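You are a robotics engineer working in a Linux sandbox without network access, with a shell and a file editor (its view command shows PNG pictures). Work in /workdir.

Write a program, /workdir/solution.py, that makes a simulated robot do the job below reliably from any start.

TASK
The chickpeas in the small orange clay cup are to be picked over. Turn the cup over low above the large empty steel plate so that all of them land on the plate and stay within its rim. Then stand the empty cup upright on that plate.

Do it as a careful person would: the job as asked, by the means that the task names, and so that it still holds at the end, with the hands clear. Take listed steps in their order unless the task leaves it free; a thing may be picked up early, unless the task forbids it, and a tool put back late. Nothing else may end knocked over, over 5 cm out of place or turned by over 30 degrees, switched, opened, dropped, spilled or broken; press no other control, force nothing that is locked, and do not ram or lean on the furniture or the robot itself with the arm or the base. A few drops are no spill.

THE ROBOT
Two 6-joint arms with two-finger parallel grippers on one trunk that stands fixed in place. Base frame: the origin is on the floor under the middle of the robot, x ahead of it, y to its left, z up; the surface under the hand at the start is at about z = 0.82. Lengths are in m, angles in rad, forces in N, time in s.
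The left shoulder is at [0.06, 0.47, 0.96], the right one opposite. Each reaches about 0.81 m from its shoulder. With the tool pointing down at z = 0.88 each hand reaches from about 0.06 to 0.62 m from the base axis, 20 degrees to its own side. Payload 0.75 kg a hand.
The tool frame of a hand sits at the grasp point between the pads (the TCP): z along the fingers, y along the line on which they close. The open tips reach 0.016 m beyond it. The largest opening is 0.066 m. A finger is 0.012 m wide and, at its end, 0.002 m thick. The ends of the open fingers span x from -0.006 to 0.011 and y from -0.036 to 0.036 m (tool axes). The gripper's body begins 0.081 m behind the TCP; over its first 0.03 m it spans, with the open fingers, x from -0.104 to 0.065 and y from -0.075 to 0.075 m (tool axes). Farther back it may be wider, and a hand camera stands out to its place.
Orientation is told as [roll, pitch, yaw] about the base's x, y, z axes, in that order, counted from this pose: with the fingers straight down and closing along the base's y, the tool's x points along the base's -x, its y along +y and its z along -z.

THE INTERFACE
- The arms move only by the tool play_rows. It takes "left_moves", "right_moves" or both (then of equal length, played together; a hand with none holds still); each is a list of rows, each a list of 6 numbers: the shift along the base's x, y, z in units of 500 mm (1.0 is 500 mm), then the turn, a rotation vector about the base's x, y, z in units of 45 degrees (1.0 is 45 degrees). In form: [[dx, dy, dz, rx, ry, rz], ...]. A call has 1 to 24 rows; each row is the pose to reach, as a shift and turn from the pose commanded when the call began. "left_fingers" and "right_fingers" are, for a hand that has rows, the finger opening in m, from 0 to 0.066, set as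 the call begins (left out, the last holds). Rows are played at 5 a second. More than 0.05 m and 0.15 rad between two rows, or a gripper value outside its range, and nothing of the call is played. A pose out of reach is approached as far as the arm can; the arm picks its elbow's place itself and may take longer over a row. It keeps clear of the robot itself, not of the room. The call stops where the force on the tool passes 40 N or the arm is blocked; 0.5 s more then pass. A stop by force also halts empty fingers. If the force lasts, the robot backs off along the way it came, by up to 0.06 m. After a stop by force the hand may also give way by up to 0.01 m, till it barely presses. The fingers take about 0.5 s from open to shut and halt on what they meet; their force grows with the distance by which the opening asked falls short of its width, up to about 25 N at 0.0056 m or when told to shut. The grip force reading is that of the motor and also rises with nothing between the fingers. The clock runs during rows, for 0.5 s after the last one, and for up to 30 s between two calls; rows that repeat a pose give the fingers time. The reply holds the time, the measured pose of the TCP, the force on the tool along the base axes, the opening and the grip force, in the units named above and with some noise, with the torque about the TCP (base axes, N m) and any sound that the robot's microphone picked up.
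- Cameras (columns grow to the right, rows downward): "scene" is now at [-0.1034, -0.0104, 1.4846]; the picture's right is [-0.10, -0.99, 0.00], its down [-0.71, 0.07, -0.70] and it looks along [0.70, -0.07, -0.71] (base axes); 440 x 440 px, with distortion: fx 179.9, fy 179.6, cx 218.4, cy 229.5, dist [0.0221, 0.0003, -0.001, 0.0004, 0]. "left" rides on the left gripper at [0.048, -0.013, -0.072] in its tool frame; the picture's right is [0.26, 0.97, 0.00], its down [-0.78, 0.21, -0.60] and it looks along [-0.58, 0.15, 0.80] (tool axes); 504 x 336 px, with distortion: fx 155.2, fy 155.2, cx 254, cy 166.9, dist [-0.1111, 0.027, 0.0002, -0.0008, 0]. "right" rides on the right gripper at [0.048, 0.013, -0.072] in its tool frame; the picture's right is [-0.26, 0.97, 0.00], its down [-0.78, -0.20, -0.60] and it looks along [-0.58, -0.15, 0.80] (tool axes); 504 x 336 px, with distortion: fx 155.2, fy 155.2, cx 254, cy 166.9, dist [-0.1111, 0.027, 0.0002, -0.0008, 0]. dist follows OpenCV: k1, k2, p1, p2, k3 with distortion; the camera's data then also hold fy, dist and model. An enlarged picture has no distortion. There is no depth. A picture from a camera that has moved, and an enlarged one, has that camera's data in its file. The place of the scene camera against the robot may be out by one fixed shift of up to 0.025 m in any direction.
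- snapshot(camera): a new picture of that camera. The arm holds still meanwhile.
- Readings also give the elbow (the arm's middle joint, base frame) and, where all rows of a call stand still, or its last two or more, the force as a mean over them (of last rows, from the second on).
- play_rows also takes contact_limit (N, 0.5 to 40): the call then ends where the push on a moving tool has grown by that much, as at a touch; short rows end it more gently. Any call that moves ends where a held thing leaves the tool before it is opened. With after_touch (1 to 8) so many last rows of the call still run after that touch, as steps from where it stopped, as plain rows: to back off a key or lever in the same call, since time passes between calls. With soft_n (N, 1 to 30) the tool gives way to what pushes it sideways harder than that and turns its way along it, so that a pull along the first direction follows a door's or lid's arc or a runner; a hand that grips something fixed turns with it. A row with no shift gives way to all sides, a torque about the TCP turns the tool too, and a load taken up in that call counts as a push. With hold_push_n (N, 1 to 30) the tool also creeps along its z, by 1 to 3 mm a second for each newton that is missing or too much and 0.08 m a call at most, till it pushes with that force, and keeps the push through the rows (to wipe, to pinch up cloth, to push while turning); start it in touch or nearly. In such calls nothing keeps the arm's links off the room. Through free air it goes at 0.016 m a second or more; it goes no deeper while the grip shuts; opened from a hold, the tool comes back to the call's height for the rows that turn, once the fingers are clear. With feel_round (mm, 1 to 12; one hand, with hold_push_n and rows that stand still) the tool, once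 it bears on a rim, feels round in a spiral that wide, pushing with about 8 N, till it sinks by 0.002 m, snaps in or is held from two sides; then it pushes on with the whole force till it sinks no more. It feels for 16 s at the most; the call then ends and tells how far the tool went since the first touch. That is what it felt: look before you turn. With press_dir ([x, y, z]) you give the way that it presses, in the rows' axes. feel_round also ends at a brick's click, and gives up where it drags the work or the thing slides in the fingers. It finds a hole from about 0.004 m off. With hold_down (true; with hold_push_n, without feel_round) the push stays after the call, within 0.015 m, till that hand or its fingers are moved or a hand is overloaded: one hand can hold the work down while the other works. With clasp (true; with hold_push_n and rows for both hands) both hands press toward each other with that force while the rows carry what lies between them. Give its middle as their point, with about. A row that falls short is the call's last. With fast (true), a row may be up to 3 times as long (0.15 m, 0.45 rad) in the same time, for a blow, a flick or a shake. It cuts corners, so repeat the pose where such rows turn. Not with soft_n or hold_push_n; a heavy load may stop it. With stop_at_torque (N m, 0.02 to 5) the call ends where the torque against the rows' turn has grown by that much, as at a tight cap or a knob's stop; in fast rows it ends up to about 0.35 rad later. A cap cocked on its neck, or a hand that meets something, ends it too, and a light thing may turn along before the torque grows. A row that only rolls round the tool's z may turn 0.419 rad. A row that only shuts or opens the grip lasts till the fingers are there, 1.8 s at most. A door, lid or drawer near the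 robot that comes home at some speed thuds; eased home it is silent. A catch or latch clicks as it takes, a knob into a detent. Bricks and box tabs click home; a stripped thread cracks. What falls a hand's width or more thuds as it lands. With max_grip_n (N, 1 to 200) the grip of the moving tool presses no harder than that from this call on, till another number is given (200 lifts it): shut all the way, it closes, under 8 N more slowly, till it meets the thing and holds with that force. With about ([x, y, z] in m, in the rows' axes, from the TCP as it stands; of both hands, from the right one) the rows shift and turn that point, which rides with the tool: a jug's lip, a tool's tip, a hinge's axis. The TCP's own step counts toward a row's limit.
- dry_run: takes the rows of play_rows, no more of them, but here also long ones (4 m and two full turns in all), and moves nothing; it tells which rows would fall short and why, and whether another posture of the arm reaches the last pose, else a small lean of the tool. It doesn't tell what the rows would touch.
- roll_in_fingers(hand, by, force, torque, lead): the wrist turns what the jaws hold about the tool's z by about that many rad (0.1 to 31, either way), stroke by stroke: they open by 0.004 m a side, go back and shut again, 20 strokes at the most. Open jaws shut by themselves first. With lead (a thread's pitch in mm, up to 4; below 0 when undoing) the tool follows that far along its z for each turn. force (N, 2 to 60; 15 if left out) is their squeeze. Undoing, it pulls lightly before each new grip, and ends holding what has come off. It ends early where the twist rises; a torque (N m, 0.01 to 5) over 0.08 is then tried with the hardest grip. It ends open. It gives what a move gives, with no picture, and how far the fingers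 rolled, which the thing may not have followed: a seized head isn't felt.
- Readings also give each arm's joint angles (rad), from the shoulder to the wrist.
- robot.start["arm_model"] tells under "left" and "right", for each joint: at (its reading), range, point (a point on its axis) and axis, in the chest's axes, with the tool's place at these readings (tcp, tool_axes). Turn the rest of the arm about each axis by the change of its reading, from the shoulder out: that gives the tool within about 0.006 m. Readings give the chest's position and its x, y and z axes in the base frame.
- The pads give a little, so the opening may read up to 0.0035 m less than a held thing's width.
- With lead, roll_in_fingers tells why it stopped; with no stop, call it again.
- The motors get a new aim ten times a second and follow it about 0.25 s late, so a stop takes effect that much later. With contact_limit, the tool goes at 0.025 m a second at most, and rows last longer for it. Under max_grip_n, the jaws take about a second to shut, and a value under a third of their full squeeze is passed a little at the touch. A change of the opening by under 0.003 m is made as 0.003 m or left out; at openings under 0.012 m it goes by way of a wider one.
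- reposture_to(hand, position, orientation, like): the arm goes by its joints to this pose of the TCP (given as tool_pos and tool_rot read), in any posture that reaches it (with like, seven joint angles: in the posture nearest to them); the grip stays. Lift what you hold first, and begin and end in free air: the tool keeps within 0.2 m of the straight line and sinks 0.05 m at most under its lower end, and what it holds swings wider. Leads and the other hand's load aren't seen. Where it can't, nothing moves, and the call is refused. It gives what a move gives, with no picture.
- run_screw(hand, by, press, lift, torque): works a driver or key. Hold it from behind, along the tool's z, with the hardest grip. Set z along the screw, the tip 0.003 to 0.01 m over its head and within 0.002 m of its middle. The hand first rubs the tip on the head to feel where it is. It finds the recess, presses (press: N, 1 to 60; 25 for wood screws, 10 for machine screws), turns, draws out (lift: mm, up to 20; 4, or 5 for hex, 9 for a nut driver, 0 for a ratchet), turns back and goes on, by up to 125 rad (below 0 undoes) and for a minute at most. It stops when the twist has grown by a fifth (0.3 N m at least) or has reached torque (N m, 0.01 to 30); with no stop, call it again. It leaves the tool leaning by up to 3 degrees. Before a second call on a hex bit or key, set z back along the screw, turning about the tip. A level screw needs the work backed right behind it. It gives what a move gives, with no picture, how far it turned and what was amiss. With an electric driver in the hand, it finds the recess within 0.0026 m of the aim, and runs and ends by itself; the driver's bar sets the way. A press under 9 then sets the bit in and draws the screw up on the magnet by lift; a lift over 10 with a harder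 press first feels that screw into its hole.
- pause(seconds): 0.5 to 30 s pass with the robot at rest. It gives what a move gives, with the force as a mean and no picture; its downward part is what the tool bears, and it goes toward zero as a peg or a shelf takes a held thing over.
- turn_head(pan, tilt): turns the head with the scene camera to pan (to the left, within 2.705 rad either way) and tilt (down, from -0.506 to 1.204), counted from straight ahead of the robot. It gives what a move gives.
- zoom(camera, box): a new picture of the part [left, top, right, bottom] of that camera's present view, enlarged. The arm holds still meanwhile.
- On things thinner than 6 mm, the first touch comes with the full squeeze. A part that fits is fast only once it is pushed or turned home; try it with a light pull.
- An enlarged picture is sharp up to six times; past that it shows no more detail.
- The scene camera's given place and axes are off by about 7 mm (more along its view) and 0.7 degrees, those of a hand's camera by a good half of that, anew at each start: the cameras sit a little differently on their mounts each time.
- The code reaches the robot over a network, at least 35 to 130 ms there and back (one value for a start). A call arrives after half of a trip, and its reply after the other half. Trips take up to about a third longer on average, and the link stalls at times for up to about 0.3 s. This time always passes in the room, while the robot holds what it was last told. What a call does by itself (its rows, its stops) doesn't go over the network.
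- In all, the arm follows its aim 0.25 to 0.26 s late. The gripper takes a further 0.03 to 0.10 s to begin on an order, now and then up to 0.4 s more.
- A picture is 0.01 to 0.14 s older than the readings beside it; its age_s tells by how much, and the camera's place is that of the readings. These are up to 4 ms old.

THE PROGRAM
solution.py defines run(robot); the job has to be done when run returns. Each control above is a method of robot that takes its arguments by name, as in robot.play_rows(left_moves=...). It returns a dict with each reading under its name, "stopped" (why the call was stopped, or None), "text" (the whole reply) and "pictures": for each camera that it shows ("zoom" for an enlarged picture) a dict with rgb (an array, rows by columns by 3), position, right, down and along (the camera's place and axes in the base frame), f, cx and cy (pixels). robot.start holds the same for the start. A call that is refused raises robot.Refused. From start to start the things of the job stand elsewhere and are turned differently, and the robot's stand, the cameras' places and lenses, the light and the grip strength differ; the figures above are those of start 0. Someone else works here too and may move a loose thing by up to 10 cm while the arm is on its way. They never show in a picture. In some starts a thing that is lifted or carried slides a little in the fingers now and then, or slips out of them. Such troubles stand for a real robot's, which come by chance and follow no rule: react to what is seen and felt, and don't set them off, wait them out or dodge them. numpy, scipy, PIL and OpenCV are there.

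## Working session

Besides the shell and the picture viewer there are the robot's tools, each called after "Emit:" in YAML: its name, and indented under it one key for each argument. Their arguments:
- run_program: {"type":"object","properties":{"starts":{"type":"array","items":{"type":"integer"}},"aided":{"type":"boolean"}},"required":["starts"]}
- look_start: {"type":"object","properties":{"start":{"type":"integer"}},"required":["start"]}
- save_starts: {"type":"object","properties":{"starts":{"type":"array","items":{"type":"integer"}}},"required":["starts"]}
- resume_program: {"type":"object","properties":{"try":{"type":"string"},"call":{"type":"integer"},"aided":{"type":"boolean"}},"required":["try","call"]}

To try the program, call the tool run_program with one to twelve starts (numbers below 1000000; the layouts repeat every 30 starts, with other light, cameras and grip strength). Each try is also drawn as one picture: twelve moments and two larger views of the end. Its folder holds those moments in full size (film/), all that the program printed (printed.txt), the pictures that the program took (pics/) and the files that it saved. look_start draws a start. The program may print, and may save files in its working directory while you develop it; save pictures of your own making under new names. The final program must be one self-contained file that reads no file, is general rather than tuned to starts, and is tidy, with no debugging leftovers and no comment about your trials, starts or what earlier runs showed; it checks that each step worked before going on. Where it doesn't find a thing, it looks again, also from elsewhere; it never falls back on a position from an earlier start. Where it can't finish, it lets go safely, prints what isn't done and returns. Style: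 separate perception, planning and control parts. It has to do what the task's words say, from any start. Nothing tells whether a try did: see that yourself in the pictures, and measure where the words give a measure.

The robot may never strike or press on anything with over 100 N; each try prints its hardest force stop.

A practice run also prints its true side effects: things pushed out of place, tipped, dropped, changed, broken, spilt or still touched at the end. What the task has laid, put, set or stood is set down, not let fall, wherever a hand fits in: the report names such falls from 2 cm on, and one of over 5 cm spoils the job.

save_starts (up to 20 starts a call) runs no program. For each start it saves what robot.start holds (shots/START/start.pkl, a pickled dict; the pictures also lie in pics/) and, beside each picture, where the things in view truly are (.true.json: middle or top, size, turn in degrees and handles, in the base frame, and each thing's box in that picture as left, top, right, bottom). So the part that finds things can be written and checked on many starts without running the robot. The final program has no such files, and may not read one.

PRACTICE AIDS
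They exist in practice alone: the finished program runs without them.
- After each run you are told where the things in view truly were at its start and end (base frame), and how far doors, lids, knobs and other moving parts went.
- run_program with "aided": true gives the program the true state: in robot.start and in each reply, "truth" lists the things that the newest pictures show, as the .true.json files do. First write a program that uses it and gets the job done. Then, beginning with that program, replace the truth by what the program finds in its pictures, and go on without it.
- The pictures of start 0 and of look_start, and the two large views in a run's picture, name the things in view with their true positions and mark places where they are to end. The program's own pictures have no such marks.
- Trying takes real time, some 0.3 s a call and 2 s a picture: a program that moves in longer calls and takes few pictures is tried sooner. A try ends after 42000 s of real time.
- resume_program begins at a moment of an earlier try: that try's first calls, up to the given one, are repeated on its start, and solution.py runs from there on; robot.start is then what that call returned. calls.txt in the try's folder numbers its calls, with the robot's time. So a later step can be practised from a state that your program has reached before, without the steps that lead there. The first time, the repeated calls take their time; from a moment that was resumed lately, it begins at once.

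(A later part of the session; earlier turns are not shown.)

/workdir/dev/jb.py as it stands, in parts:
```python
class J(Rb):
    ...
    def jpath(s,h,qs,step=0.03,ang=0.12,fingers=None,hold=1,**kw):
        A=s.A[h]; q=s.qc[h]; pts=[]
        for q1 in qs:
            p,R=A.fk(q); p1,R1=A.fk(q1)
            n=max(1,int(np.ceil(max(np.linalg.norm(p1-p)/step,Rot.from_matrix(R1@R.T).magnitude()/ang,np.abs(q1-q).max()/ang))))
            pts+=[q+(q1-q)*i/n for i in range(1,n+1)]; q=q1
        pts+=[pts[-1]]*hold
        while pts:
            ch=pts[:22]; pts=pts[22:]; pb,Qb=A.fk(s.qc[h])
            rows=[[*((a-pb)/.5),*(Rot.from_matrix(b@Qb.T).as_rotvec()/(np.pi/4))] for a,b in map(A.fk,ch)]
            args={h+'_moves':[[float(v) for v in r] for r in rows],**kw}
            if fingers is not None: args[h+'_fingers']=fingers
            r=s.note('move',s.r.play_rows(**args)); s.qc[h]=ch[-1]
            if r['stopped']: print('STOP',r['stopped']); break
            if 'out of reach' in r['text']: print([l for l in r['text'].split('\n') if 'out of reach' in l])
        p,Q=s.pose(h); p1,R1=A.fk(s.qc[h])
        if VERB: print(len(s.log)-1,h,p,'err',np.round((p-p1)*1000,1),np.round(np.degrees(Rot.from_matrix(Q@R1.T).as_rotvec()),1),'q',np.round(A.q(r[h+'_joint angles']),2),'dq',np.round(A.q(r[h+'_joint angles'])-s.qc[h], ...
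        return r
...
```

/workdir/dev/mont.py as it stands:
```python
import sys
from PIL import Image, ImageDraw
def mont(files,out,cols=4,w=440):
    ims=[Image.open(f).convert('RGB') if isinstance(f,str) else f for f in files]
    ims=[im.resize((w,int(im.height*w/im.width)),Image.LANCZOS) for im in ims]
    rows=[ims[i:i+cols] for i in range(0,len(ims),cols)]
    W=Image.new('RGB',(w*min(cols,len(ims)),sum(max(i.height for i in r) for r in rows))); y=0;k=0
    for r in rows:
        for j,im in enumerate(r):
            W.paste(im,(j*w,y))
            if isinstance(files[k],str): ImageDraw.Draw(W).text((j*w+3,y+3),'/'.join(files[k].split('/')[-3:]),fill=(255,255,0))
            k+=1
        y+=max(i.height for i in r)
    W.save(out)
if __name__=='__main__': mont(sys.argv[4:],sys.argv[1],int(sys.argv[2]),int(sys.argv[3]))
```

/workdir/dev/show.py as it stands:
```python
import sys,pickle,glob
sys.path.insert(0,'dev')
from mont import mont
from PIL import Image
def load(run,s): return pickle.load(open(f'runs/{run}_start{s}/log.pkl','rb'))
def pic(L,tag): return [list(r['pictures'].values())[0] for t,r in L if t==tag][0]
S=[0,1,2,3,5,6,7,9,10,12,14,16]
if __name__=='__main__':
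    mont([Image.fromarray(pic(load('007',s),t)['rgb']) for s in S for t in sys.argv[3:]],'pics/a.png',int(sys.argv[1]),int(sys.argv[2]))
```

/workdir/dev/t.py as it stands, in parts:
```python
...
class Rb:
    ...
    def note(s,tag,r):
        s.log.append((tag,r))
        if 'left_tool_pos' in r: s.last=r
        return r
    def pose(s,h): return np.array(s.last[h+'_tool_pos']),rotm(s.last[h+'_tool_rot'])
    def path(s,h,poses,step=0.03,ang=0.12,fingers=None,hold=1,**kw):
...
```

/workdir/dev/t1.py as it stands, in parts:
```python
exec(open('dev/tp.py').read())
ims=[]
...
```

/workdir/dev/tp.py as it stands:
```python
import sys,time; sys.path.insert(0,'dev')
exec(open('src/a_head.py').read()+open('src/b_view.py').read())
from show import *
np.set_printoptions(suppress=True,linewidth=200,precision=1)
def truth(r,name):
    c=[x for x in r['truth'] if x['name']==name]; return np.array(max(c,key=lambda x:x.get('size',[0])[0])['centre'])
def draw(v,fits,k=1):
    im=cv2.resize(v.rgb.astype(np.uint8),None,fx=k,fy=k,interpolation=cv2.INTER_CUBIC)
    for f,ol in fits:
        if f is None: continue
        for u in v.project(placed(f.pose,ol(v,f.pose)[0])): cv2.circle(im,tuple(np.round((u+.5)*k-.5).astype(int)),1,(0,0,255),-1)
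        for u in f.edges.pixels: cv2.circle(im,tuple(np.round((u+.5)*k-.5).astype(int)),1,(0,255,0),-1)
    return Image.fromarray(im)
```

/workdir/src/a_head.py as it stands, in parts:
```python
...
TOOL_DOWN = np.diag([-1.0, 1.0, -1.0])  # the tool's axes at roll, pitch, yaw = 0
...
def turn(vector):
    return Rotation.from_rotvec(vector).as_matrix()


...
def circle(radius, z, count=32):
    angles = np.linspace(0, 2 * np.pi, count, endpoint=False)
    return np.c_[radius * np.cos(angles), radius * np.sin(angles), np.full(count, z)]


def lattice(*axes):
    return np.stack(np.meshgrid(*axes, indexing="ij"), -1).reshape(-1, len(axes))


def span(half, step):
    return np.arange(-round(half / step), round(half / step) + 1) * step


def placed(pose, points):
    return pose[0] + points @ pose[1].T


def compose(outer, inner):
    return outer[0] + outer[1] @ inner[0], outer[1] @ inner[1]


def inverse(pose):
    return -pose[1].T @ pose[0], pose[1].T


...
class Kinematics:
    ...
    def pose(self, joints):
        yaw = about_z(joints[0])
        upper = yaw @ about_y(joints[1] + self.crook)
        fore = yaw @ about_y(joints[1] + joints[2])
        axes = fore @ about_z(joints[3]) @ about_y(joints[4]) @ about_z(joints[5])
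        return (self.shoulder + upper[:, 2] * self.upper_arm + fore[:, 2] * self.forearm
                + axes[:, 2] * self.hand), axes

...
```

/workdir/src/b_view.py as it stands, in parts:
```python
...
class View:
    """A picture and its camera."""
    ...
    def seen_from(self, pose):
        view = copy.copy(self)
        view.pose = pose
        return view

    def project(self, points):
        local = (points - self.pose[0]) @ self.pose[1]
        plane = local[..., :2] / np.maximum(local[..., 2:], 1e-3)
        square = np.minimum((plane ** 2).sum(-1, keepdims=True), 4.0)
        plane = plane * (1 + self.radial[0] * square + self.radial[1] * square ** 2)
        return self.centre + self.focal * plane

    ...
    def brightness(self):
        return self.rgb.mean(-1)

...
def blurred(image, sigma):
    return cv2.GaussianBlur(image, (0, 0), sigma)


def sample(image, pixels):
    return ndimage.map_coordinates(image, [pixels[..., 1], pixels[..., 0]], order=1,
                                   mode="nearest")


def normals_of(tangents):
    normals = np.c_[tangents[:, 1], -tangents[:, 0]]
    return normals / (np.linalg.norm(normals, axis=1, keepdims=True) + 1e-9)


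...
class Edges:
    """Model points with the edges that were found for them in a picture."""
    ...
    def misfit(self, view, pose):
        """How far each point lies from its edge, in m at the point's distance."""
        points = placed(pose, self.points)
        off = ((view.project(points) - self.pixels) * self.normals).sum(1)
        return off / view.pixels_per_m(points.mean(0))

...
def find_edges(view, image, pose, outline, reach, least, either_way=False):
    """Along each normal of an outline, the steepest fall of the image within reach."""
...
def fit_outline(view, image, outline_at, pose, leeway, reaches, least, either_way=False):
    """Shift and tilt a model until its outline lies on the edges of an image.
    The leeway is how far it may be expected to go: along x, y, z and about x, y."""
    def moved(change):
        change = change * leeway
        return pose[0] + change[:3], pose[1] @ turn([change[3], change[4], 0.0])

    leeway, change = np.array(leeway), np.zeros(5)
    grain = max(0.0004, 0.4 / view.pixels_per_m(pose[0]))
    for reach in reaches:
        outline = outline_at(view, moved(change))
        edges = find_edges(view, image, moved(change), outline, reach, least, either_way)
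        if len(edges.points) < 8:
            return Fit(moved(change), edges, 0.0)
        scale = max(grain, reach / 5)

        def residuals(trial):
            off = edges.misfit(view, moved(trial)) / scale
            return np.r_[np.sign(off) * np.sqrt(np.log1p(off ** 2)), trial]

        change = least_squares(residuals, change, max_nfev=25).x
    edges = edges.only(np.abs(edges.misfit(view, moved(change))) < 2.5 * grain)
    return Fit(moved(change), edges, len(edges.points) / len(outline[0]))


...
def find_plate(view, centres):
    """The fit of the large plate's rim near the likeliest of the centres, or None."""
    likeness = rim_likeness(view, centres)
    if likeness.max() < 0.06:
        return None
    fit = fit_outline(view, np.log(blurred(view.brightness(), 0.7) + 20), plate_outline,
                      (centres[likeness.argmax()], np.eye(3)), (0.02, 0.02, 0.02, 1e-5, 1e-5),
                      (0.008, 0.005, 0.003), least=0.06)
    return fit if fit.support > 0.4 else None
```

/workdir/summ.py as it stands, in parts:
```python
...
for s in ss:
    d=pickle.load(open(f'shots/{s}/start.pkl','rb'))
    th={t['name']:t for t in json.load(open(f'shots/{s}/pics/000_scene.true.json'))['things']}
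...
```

```bash
cd /workdir && python - <<'E'
import sys; sys.path.insert(0,'dev')
from show import *
mont([Image.fromarray(pic(load('007',s),t)['rgb']) for s in (0,5,9) for t in ('A','B','tips','C','Cz')],'pics/a.png',5,400)
L=load('007',0)
for t,r in L:
    print(t,[ (k,v['rgb'].shape,round(v['f'],1)) for k,v in r.get('pictures',{}).items()], r['t'] if 't' in r else None)
print(L[0][1]['truth'])
E
```

```text
start [('scene', (440, 440, 3), 179.9), ('right', (336, 504, 3), 155.2), ('left', (336, 504, 3), 155.2)] 0.0
rep [] 2.2
rep [] 3.6
head [] 4.8
raw [('scene', (440, 440, 3), 179.9)] None
over [('zoom', (440, 440, 3), 338.4)] None
plate [('zoom', (440, 440, 3), 1100.3)] None
cup [('zoom', (440, 440, 3), 916.4)] None
rep [] 6.7
A [('right', (336, 504, 3), 155.2)] None
Az [('zoom', (332, 504, 3), 519.6)] None
move [] 11.2
B [('right', (336, 504, 3), 155.2)] None
Bz [('zoom', (332, 504, 3), 311.8)] None
tips [('zoom', (332, 504, 3), 304.6)] None
move [] 13.2
C [('right', (336, 504, 3), 155.2)] None
Cz [('zoom', (332, 504, 3), 243.4)] None
[{'name': 'clay cup', 'centre': [0.561, -0.253, 0.855], 'size': [0.068, 0.068, 0.07], 'yaw': -98.0, 'tilt': 0, 'foot_top_z': [0.82, 0.89]}, {'name': 'thali plate', 'centre': [0.408, 0.052, 0.833], 'size': [0.258, 0.258, 0.026], 'yaw': 87.0, 'tilt': 0, 'foot_top_z': [0.82, 0.846]}, {'name': 'puri press lid', 'centre': [0.551, -0.39, 0.857], 'handles': [[0.4, -0.39, 0.888]], 'moves': 'turns', 'axis': [0.0, 1.0, 0.0], 'pivot': [0.673, -0.39, 0.851], 'now': -0.0, 'shut_open': [0.0, 105.0]}, {'name': 'hand mill crank', 'centre': [0.64, 0.216, 0.898], 'handles': [[0.64, 0.193, 0.87]], 'moves': 'turns', 'axis': [0.0, -1.0, 0.0], 'pivot': [0.64, 0.255, 0.97], 'now': -0.0, 'shut_open': [0.0, 360.0]}, {'name': 'churn crank', 'centre': [0.73,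 -0.104, 1.022], 'handles': [[0.73, -0.122, 1.003]], 'moves': 'turns', 'axis': [0.0, -1.0, 0.0], 'pivot': [0.73, -0.072, 1.063], 'now': -0.0, 'shut_open': [0.0, 360.0]}, {'name': 'utensil drawer', 'centre': [0.493, -0.25, 0.679], 'handles': [[0.302, -0.25, 0.702]], 'moves': 'slides', 'axis': [-1.0, 0.0, 0.0], 'now': 0.0, 'shut_open': [0.0, 0.336]}]
```

View /workdir/pics/a.png

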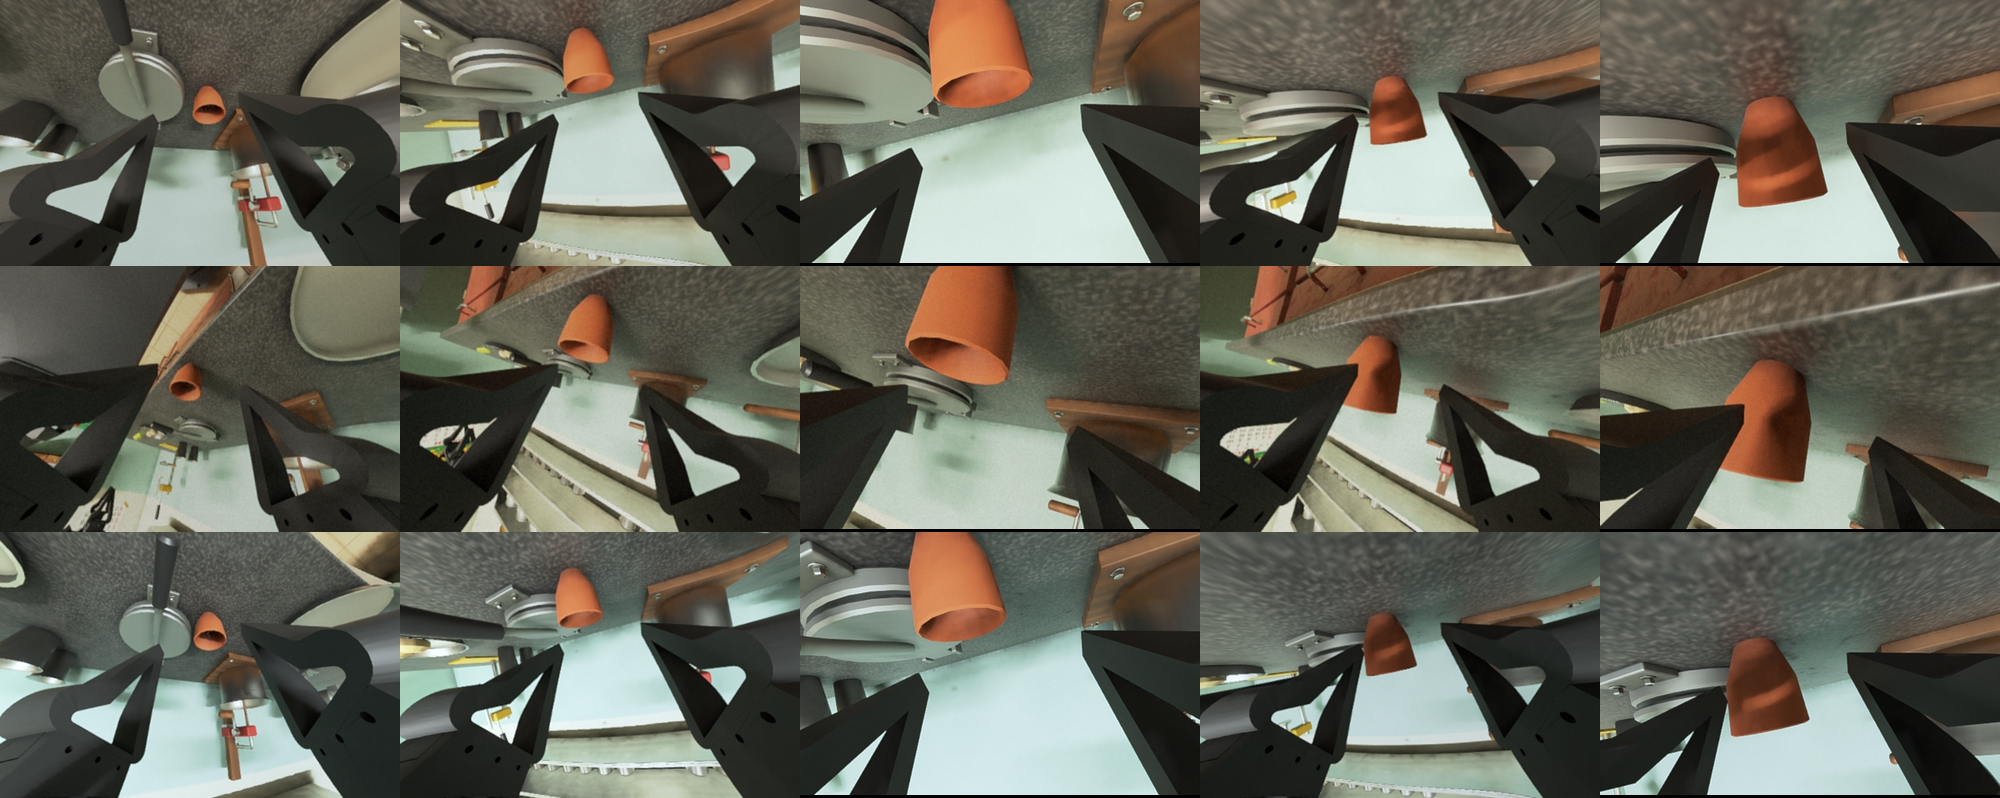

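```bash
cd /workdir && cat > dev/t2.py <<'E'
exec(open('dev/tp.py').read())
def toolpose(r,h): return np.array(r[h+'_tool_pos']),Rotation.from_euler('xyz',r[h+'_tool_rot']).as_matrix()@TOOL_DOWN
np.set_printoptions(precision=4)
for s in range(0,20,3):
    st=pickle.load(open(f'shots/{s}/start.pkl','rb'))
    for h in('left','right'):
        v=View(st['pictures'][h]); m=compose(inverse(toolpose(st,h)),v.pose); print(s,h,m[0],m[1][:,2],m[1][:,0],v.focal,v.centre,v.radial,st[h+'_finger_gap'])
ims=[]
for s in (0,5,9,10):
    L=load('007',s); h='left' if s in(5,10,12,16) else 'right'
    i=[t for t,r in L].index('tips'); r=[r for t,r in L[:i] if 'left_tool_pos' in r][-1]
    v=View(pic(L,'tips')); T=toolpose(r,h); k=2
    im=cv2.resize((255*(v.rgb/255)**.5).astype(np.uint8),None,fx=k,fy=k,interpolation=cv2.INTER_CUBIC)
    for x in(-.006,0,.011):
        for y in(-.036,-.033,.033,.036):
            u=v.project(placed(T,np.array([[x,y,.016]])))[0]; cv2.circle(im,tuple(np.round((u+.5)*k-.5).astype(int)),2,(255,0,0) if abs(y)<.034 else (0,255,0),-1)
    ims.append(Image.fromarray(im))
mont(ims,'pics/a.png',2,1000)
E
python dev/t2.py
```

```text
0 left [ 0.0486 -0.0129 -0.0725] [-0.5767  0.1529  0.8024] [ 0.2556  0.9668 -0.0005] [155.2 155.2] [254.  166.9] [-0.1111  0.027 ] 0.066
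0 right [ 0.0483  0.0137 -0.0716] [-0.5775 -0.153   0.8018] [-0.2565  0.9665 -0.0001] [155.2 155.2] [254.  166.9] [-0.1111  0.027 ] 0.066
3 left [ 0.0478 -0.0125 -0.0725] [-0.5769  0.1517  0.8026] [0.2556 0.9668 0.001 ] [155.2 155.2] [254.  166.9] [-0.1111  0.027 ] 0.0659
3 right [ 0.048   0.0123 -0.0717] [-0.5769 -0.1537  0.8022] [-0.2554  0.9667  0.0016] [155.2 155.2] [254.  166.9] [-0.1111  0.027 ] 0.0659
6 left [ 0.0486 -0.0131 -0.0725] [-0.5787  0.153   0.801 ] [ 0.2547  0.967  -0.0006] [155.2 155.2] [254.  166.9] [-0.1111  0.027 ] 0.066
6 right [ 0.0487  0.0131 -0.0719] [-0.5781 -0.1528  0.8015] [-0.2562  0.9666 -0.0005] [155.2 155.2] [254.  166.9] [-0.1111  0.027 ] 0.066
9 left [ 0.048  -0.0127 -0.0728] [-0.5763  0.1515  0.8031] [0.2554 0.9668 0.0008] [155.2 155.2] [254.  166.9] [-0.1111  0.027 ] 0.0659
9 right [ 0.0498  0.0129 -0.071 ] [-0.5761 -0.154   0.8027] [-0.2578  0.9662  0.0004] [155.2 155.2] [254.  166.9] [-0.1111  0.027 ] 0.0659
12 left [ 0.048  -0.0124 -0.0723] [-0.5777  0.1529  0.8018] [0.2572 0.9664 0.001 ] [155.2 155.2] [254.  166.9] [-0.1111  0.027 ] 0.0659
12 right [ 0.0482  0.0128 -0.072 ] [-0.5765 -0.1526  0.8027] [-0.2544  0.9671  0.0012] [155.2 155.2] [254.  166.9] [-0.1111  0.027 ] 0.0659
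15 left [ 0.0487 -0.013  -0.0727] [-0.5758  0.153   0.8031] [0.2575 0.9663 0.0005] [155.2 155.2] [254.  166.9] [-0.1111  0.027 ] 0.0659
15 right [ 0.0486  0.013  -0.0721] [-0.576  -0.1517  0.8032] [-0.2539  0.9673  0.0006] [155.2 155.2] [254.  166.9] [-0.1111  0.027 ] 0.0659
18 left [ 0.0485 -0.0133 -0.0728] [-0.5759  0.154   0.8028] [ 0.2551  0.9669 -0.0026] [155.2 155.2] [254.  166.9] [-0.1111  0.027 ] 0.0659
18 right [ 0.0488  0.0131 -0.0717] [-0.5766 -0.1518  0.8028] [-0.2567  0.9665 -0.0017] [155.2 155.2] [254.  166.9] [-0.1111  0.027 ] 0.0659
```

View /workdir/pics/a.png

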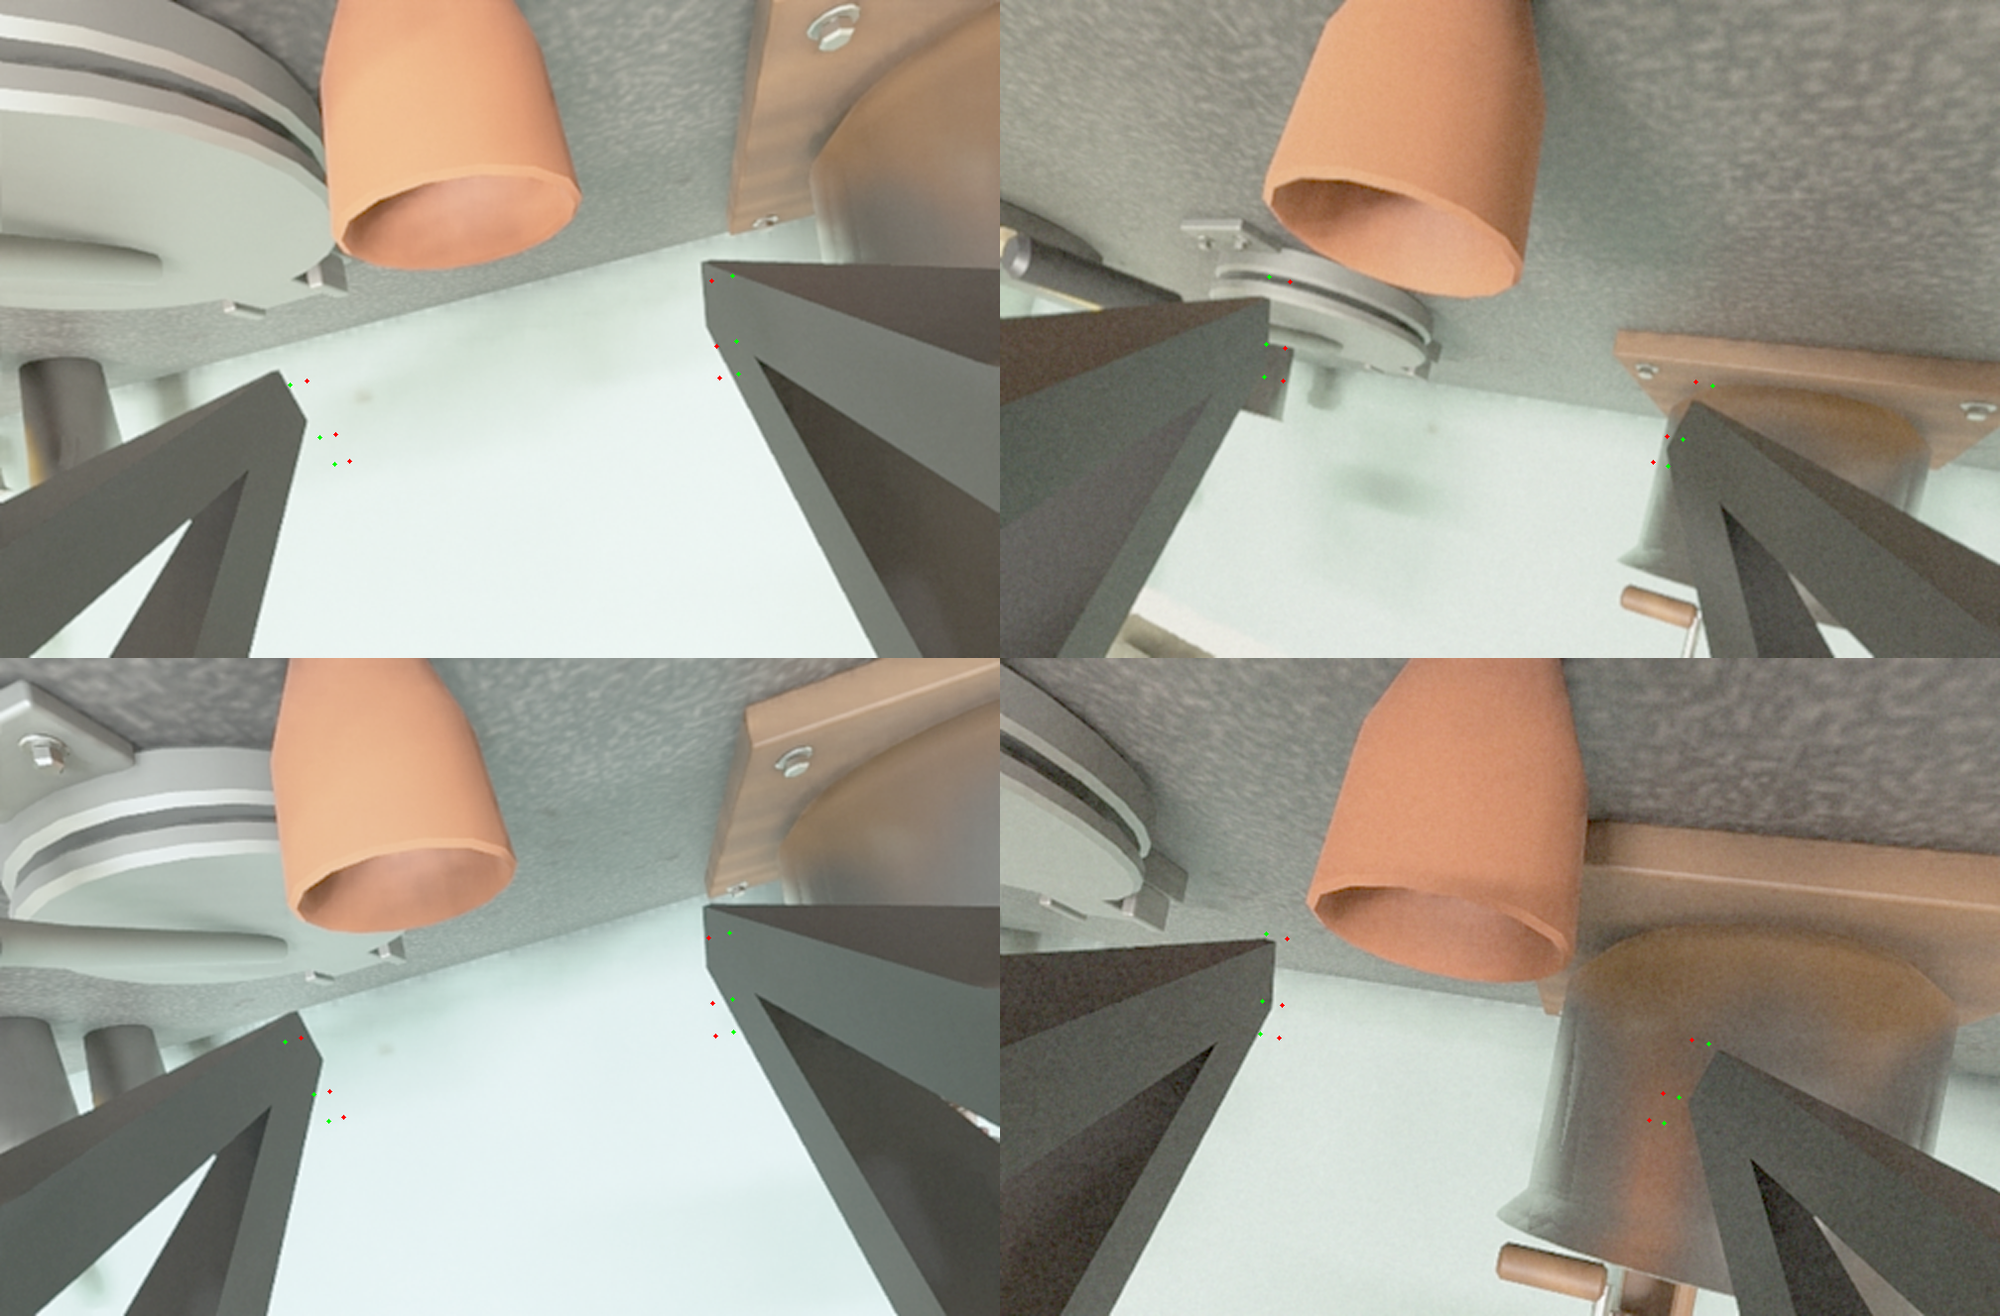

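```bash
cd /workdir && cat > dev/t3.py <<'E'
exec(open('dev/tp.py').read())
np.set_printoptions(precision=4)
def nominal(h):
    s=1 if h=='right' else -1
    along=np.array([-.577,-.153*s,.8022]); right=np.array([-.256*s,.9667,0]); along/=np.linalg.norm(along); right-=along*(right@along); right/=np.linalg.norm(right)
    return np.array([.0484,.0129*s,-.072]),np.c_[right,np.cross(along,right),along]
data=[]
for s in range(20):
    st=pickle.load(open(f'shots/{s}/start.pkl','rb'))
    for h in('left','right'):
        pics=[st['pictures'][h]]
        if s in S and h==('left' if s in(5,10,12,16) else 'right'):
            L=load('007',s); pics+=[pic(L,t) for t in 'AB']
        data.append((s,h,View(pics[0]),np.mean([np.log(blurred(View(p).brightness(),.6)+15) for p in pics],0),len(pics)))
def model(P):
    # outer back, outer tip, inner tip +x, inner tip -x, inner back
    return np.array([[P[0],P[1],-.03],[P[2],P[3],.016],[P[2],.033,.016],[P[4],.033,.016],[P[5],.033,-.03]])
def outline(view,pose,P):
    pts=[];nn=[]
    for side in(1,-1):
        C=model(P)*[1,side,1]
        for a,b,n in((0,1,14),(2,3,5),(3,4,14)):
            k=((np.arange(n)+1)/(n+1))[:,None]; p=C[a]*(1-k)+C[b]*k
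            t=view.project(placed(pose,p+(C[b]-C[a])*.01))-view.project(placed(pose,p))
            pts.append(p); nn.append(normals_of(t)*-side)
    return np.concatenate(pts),np.concatenate(nn)
P=np.array([.02,.052,.011,.035,-.001,-.018])
ims=[]
for s,h,v,im,n in [d for d in data if d[4]==3][:6]:
    v=v.seen_from(nominal(h)); o=outline(v,(np.zeros(3),np.eye(3)),P)
    I=cv2.resize(np.clip((im-2.8)*100,0,255).astype(np.uint8),None,fx=2,fy=2); I=cv2.cvtColor(I,cv2.COLOR_GRAY2RGB)
    for u,nn in zip(v.project(o[0]),o[1]): cv2.line(I,tuple(np.round(u*2+.5).astype(int)),tuple(np.round((u+nn*4)*2+.5).astype(int)),(255,0,0)); cv2.circle(I,tuple(np.round(u*2+.5).astype(int)),2,(0,255,0),-1)
    ims.append(Image.fromarray(I))
if __name__=='__main__': mont(ims,'pics/a.png',3,660)
E
python dev/t3.py; python - <<'E'
import json,glob,numpy as np
for s in range(20):
    T=[]
    for f in glob.glob(f'/workdir/shots/{s}/pics/*.true.json')+glob.glob(f'/workdir/shots/{s}/*.true.json'):
        t=json.load(open(f)); T+= t if isinstance(t,list) else t['things']
    d={}
    for x in T: d.setdefault(x['name']+str(x.get('size',[''])[0]),x)
    print(s,{k[:14]:x.get('centre',x.get('middle'))[:2] for k,x in d.items() if 'drawer' not in k and 'door' not in k})
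E
```

```text
0 {'clay cup0.068': [0.561, -0.253], 'thali plate0.2': [0.408, 0.052], 'puri press lid': [0.551, -0.39], 'hand mill cran': [0.64, 0.216], 'churn crank': [0.73, -0.104]}
1 {'clay cup0.068': [0.446, -0.247], 'thali plate0.2': [0.439, 0.072], 'puri press lid': [0.551, -0.34]}
2 {'clay cup0.068': [0.415, -0.17], 'thali plate0.2': [0.499, 0.066], 'puri press lid': [0.601, -0.39]}
3 {'clay cup0.068': [0.476, -0.252], 'thali plate0.2': [0.467, 0.103], 'puri press lid': [0.601, -0.34]}
4 {'clay cup0.068': [0.416, -0.165], 'thali plate0.2': [0.414, 0.073], 'hand mill cran': [0.64, 0.216]}
5 {'clay cup0.068': [0.29, -0.082], 'thali plate0.2': [0.36, 0.247], 'hand mill cran': [0.59, 0.266], 'churn crank': [0.68, -0.054], 'churn pot0.196': [0.65, 0.0], 'churn paddle': [0.65, 0.0], 'churn head': [0.702, 0.0], 'puri press lid': [0.501, -0.34]}
6 {'clay cup0.068': [0.591, -0.128], 'thali plate0.2': [0.46, 0.067], 'puri press lid': [0.601, -0.34]}
7 {'clay cup0.068': [0.413, -0.181], 'thali plate0.2': [0.408, 0.293], 'puri press lid': [0.551, -0.29], 'hand mill cran': [0.64, 0.316]}
8 {'clay cup0.068': [0.346, -0.158], 'thali plate0.2': [0.426, 0.124], 'puri press lid': [0.551, -0.34], 'hand mill cran': [0.64, 0.266]}
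9 {'clay cup0.068': [0.495, -0.183], 'thali plate0.2': [0.412, 0.129], 'puri press lid': [0.551, -0.29]}
10 {'clay cup0.068': [0.537, -0.054], 'thali plate0.2': [0.396, 0.17], 'dough ball': [0.45, -0.6], 'lime half0.044': [0.43, -0.77], 'thali plate0.1': [0.45, -0.57], 'lime press ram': [0.68, -0.81], 'steel tumbler0': [0.68, -0.59], 'hand mill cran': [0.64, 0.316], 'lime press lev': [0.737, -0.846]}
11 {'clay cup0.068': [0.375, -0.24], 'thali plate0.2': [0.352, 0.132], 'puri press lid': [0.501, -0.39], 'churn crank': [0.68, -0.104], 'hand mill cran': [0.59, 0.216], 'churn head': [0.702, -0.05], 'churn pot0.196': [0.65, -0.05], 'churn paddle': [0.65, -0.05]}
12 {'clay cup0.068': [0.466, -0.072], 'thali plate0.2': [0.484, 0.164], 'hand mill cran': [0.69, 0.316], 'puri press lid': [0.601, -0.29]}
13 {'clay cup0.068': [0.474, -0.218], 'thali plate0.2': [0.413, 0.023], 'puri press lid': [0.551, -0.39], 'churn crank': [0.73, -0.104], 'dough ball': [0.45, -0.64], 'hand mill cran': [0.64, 0.216]}
14 {'clay cup0.068': [0.534, -0.15], 'thali plate0.2': [0.411, 0.065], 'lime half0.044': [0.43, -0.82], 'dough ball': [0.45, -0.65], 'thali plate0.1': [0.45, -0.62], 'lime press ram': [0.68, -0.86], 'steel tumbler0': [0.68, -0.64], 'hand mill cran': [0.64, 0.266]}
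15 {'clay cup0.068': [0.295, -0.093], 'thali plate0.2': [0.405, 0.18], 'hand mill cran': [0.59, 0.316], 'puri press lid': [0.501, -0.29], 'churn crank': [0.68, -0.004], 'churn head': [0.702, 0.05], 'churn pot0.196': [0.65, 0.05], 'churn paddle': [0.65, 0.05]}
16 {'clay cup0.068': [0.503, -0.064], 'thali plate0.2': [0.436, 0.134], 'lime half0.044': [0.43, -0.77], 'dough ball': [0.45, -0.6], 'thali plate0.1': [0.45, -0.57], 'lime press ram': [0.68, -0.81], 'hand mill cran': [0.64, 0.316], 'steel tumbler0': [0.68, -0.59], 'lime press lev': [0.738, -0.845]}
17 {'clay cup0.068': [0.488, -0.226], 'thali plate0.2': [0.414, 0.14], 'puri press lid': [0.551, -0.34], 'churn crank': [0.73, -0.054], 'hand mill cran': [0.64, 0.266]}
18 {'clay cup0.068': [0.487, -0.163], 'thali plate0.2': [0.491, 0.123], 'puri press lid': [0.601, -0.29]}
19 {'clay cup0.068': [0.431, -0.129], 'thali plate0.2': [0.427, 0.16], 'puri press lid': [0.551, -0.29]}
```

View /workdir/pics/a.png

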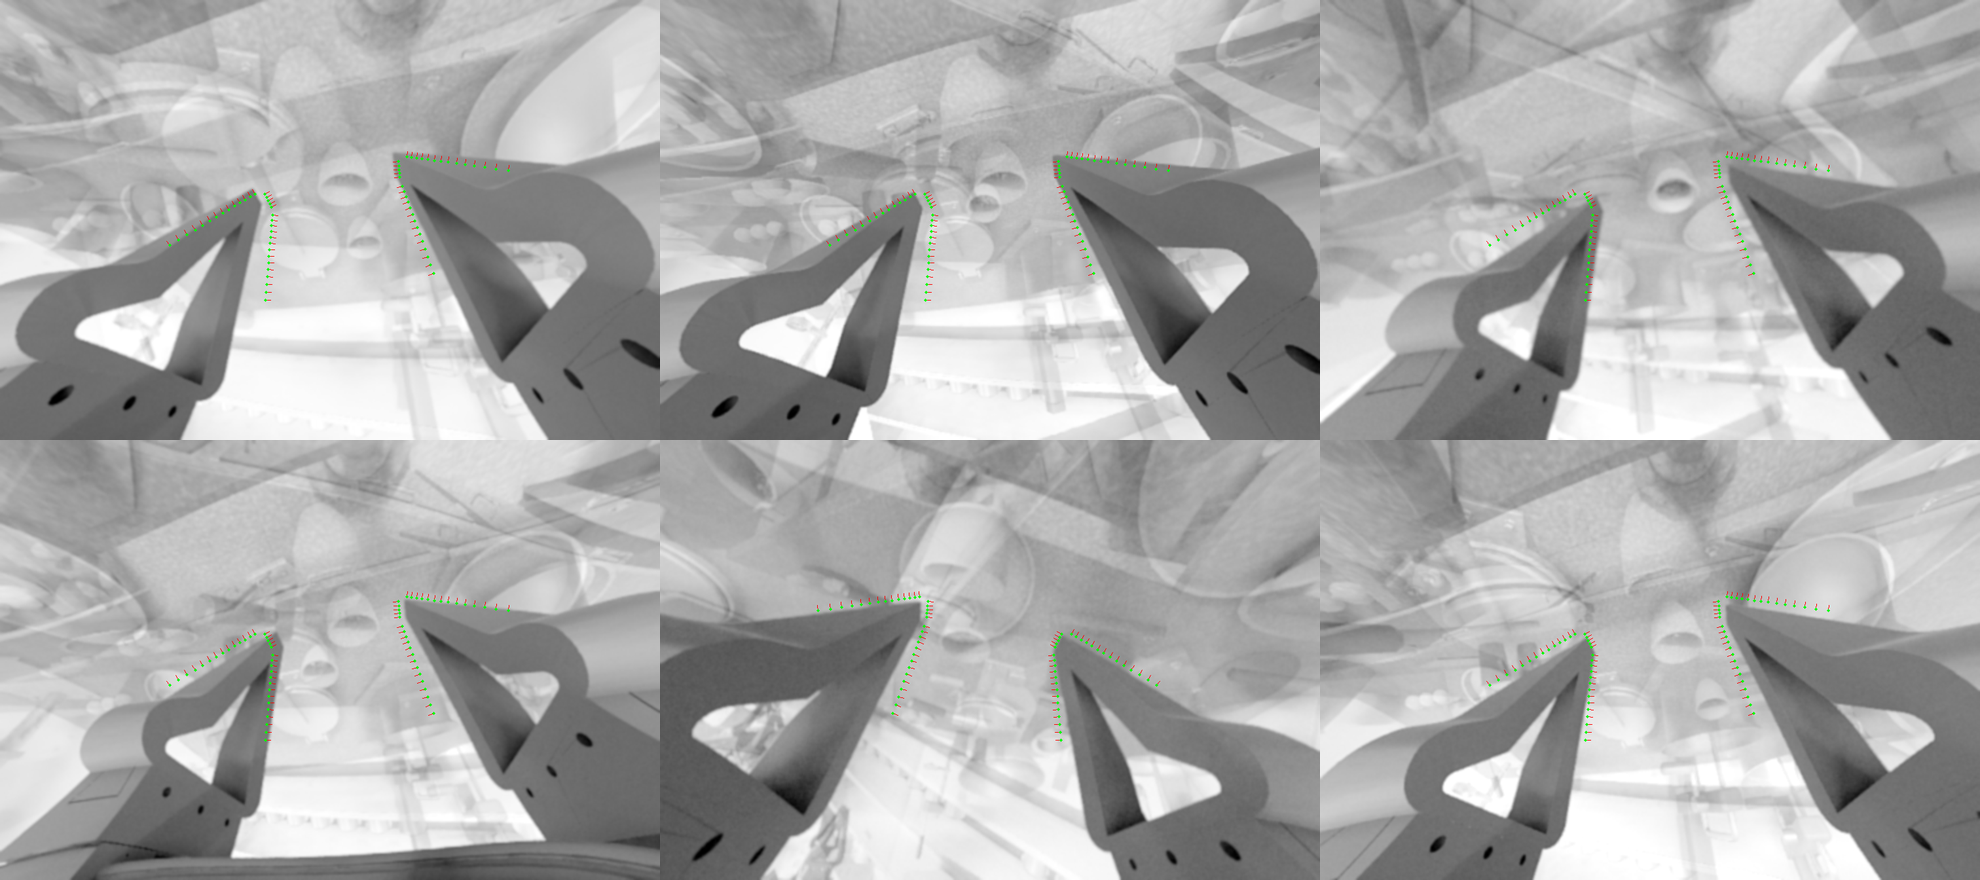

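```bash
cd /workdir && python - <<'E'
import re
s=open('src/b_view.py').read()
s=s.replace('''    """Shift and tilt a model until its outline lies on the edges of an image.
    The leeway is how far it may be expected to go: along x, y, z and about x, y."""''','''    """Shift and turn a model until its outline lies on the edges of an image.
    The leeway is how far it may be expected to go: along x, y, z and about x, y, z."""''')
s=s.replace("pose[1] @ turn([change[3], change[4], 0.0])","pose[1] @ turn(change[3:])").replace("np.array(leeway), np.zeros(5)","np.array(leeway), np.zeros(6)")
s=s.replace("(0.02, 0.02, 0.02, 1e-5, 1e-5)","(0.02, 0.02, 0.02, 0, 0, 0)")
open('src/b_view.py','w').write(s)
E
cat > dev/t4.py <<'E'
__name__='x'
exec(open('dev/t3.py').read())
I3=np.eye(3)
def findm(v,im,P):
    pts,nn=outline(v,(np.zeros(3),I3),P)
    sh=lattice(*[span(.012,.0015)]*3)
    px=v.project(pts+sh[:,None]); like=np.clip(sample(im,px+2.5*nn)-sample(im,px-2.5*nn),-.2,.5).mean(1)
    return fit_outline(v,-im,lambda vv,pp:outline(vv,pp,P),(sh[like.argmax()],I3),(.004,)*3+(.007,)*3,(.003,.002,.001),.08),like.max()
for it in range(4):
    fits=[]
    for s,h,v,im,n in data:
        v=v.seen_from(nominal(h)); f,l=findm(v,im,P); fits.append((s,h,v,f,l,n))
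    good=[x for x in fits if x[3].support>.6]
    print(it,len(good),np.mean([x[3].support for x in fits]))
    obs=[]
    for s,h,v,f,l,n in good:
        im=[d[3] for d in data if d[0]==s and d[1]==h][0]
        o=outline(v,f.pose,P); e=find_edges(v,-im,f.pose,o,.002,.08)
        idx=[np.argmin(np.linalg.norm(o[0]-p,axis=1)) for p in e.points]; obs.append((v,idx,e,f,h))
    def pts_of(P):
        out=[]
        for side in(1,-1):
            C=model(P)*[1,side,1]
            for a,b,n in((0,1,14),(2,3,5),(3,4,14)):
                k=((np.arange(n)+1)/(n+1))[:,None]; out.append(C[a]*(1-k)+C[b]*k)
        return np.concatenate(out)
    def res(x):
        pts=pts_of(x[:6]); r=[(x[:6]-P)/.02]
        for i,(v,idx,e,f,h) in enumerate(obs):
            m=x[6+6*i:12+6*i]; pose=(m[:3],turn(m[3:]))
            off=Edges(pts[idx],e.normals,e.pixels).misfit(v,pose)/.0002
            r+=[np.sign(off)*np.sqrt(np.log1p(off**2)),m/([.004]*3+[.007]*3)]
        return np.concatenate(r)
    x0=np.r_[P,np.concatenate([np.r_[o[3].pose[0],Rotation.from_matrix(o[3].pose[1]).as_rotvec()] for o in obs])]
    sol=least_squares(res,x0,x_scale=.003,max_nfev=12); P=sol.x[:6]; M=sol.x[6:].reshape(-1,6)
    print(P,'cost',sol.cost/len(obs),'mean',M.mean(0)*1000,'sd',M.std(0)*1000)
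for s,h,v,f,l,n in fits: print(s,h,n,round(l,2),round(f.support,2),np.round(f.pose[0]*1000,1),np.round(np.degrees(Rotation.from_matrix(f.pose[1]).as_rotvec()),2),round(f.edges.misfit(v,f.pose).std()*1000,2))
E
time python dev/t4.py
```

```text
0 15 0.5776515151515151
[ 0.0223  0.0459  0.0123  0.0289  0.0009 -0.0065] cost 29.755664195298262 mean [ 0.027   0.5079 -4.7211  3.2413  0.077  -1.5586] sd [ 2.8732  2.8248  3.3072 12.1453  4.6323  4.466 ]
1 40 0.7996212121212121
[ 0.022   0.0418  0.0099  0.0295 -0.0006 -0.0086] cost 34.35175967767371 mean [-0.0228  0.0205 -0.475  -0.077  -0.0933 -0.6208] sd [ 3.433   2.2289  4.2109 17.9569  6.5794  5.8056]
2 40 0.8106060606060606
[ 0.0219  0.0423  0.0097  0.0297 -0.0006 -0.0086] cost 34.52373547679301 mean [-0.014   0.023  -0.3563 -0.4527 -0.0837 -0.1868] sd [ 3.4537  2.2229  4.1611 18.0524  6.4443  6.013 ]
3 40 0.8174242424242424
[ 0.0219  0.0423  0.0096  0.03   -0.0006 -0.0086] cost 34.671245129806174 mean [-0.0137  0.0144 -0.342  -0.4075 -0.0644 -0.6585] sd [ 3.4472  2.2203  4.1731 18.2329  6.5978  5.9193]
0 left 1 0.29 0.88 [ 0.5 -0.7 -3.4] [-0.82 -0.06  0.56] 0.29
0 right 3 0.4 0.95 [ 5.4 -2.2 -2.8] [ 0.93  0.58 -0.36] 0.18
1 left 1 0.34 0.74 [2.1 0.4 2. ] [-0.68 -0.32  0.06] 0.37
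1 right 3 0.41 0.97 [ 4.1 -2.3 -2.7] [ 1.22  0.47 -0.55] 0.22
2 left 1 0.34 0.83 [ 0.2 -3.5 -4.6] [-0.53 -0.06  0.18] 0.29
2 right 3 0.4 0.91 [-2.5  4.8  1. ] [ 0.52  0.08 -0.41] 0.23
3 left 1 0.32 0.82 [-1.3 -2.3  1.1] [-0.6  -0.31  0.07] 0.32
3 right 3 0.43 0.97 [-2.1  4.4  5.2] [ 0.71 -0.04 -0.36] 0.14
4 left 1 0.34 0.86 [ 2.7  0.9 -1.8] [-0.99 -0.21  0.57] 0.21
4 right 1 0.37 0.83 [ 1.8 -2.1 -0.9] [ 0.81  0.27 -0.46] 0.27
5 left 3 0.41 0.98 [ 1.4 -2.3 -3.9] [-0.46  0.09 -0.14] 0.18
5 right 1 0.35 0.82 [-0.1  5.7  2.6] [ 0.86 -0.08 -0.59] 0.24
6 left 1 0.37 0.76 [ 7.6  0.2 -5.8] [-0.95  0.25  0.24] 0.29
6 right 3 0.43 0.92 [-0.4  2.4 -3. ] [ 0.54  0.09 -0.05] 0.17
7 left 1 0.33 0.73 [ 4.6 -4.2 -2.9] [-0.58  0.06  0.09] 0.29
7 right 3 0.42 0.95 [-1.5 -1.5 -1.6] [ 1.16 -0.05 -0.76] 0.19
8 left 1 0.3 0.74 [-3.2  2.   5.7] [-0.7  -0.26 -0.1 ] 0.39
8 right 1 0.29 0.73 [ 4.2 -1.4 -3.3] [ 0.62  0.15 -0.49] 0.34
9 left 1 0.3 0.71 [-3.1  2.4  1.1] [-0.97 -0.06  0.22] 0.41
9 right 3 0.42 0.97 [4.2 0.7 1.8] [ 0.78  0.44 -0.25] 0.16
10 left 3 0.37 0.97 [ 5.   0.2 -6.7] [-0.64  0.57  0.15] 0.16
10 right 1 0.36 0.79 [ 2.8  2.4 -4. ] [ 0.13 -0.14 -0.01] 0.32
11 left 1 0.29 0.68 [-3.4  0.4  2.2] [-0.69 -0.03  0.14] 0.44
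11 right 1 0.26 0.62 [-6.3 -2.2  4.7] [ 0.67  0.23 -0.21] 0.41
12 left 3 0.42 0.98 [-2.8 -0.5  1.2] [-0.71 -0.03  0.37] 0.16
12 right 1 0.29 0.68 [-0.9  0.5  1.2] [ 0.9  -0.19 -0.51] 0.28
13 left 1 0.34 0.77 [ 0.5 -2.  -3.3] [-0.83 -0.17  0.19] 0.24
13 right 1 0.3 0.62 [-4.9  1.2 -0.6] [0.46 0.05 0.17] 0.45
14 left 1 0.34 0.89 [-6.6  1.4  5.5] [-0.99 -0.29  0.67] 0.25
14 right 3 0.43 0.95 [-4.  -2.6  6.2] [ 0.77 -0.23 -0.23] 0.2
15 left 1 0.3 0.71 [-1.2 -0.5  1.3] [-0.96 -0.03  0.64] 0.25
15 right 1 0.3 0.68 [ -0.9   2.3 -14.6] [ 0.27 -0.15  0.33] 0.46
16 left 3 0.37 0.97 [ 3.1 -1.6 -3.8] [-0.43  0.39 -0.12] 0.23
16 right 1 0.34 0.85 [-1.   0.6 -0.9] [ 0.67 -0.07 -0.43] 0.23
17 left 1 0.3 0.77 [-2.9 -1.6 -2.5] [-0.68 -0.53 -0.08] 0.32
17 right 1 0.3 0.76 [ 1.8  1.  -3.8] [ 0.89 -0.27 -0.33] 0.26
18 left 1 0.31 0.76 [ 4.4  2.3 -0.2] [-1.01  0.13  0.12] 0.47
18 right 1 0.28 0.7 [-3.8 -0.9  4.5] [ 1.04 -0.22 -0.6 ] 0.26
19 left 1 0.31 0.67 [-5.8 -1.7  8.5] [-0.42 -0.32  0.07] 0.33
19 right 1 0.27 0.77 [ 0.8  0.6 -0.9] [ 0.91 -0.07 -0.43] 0.33
real	2m21.515s
user	2m28.343s
sys	0m3.102s
```

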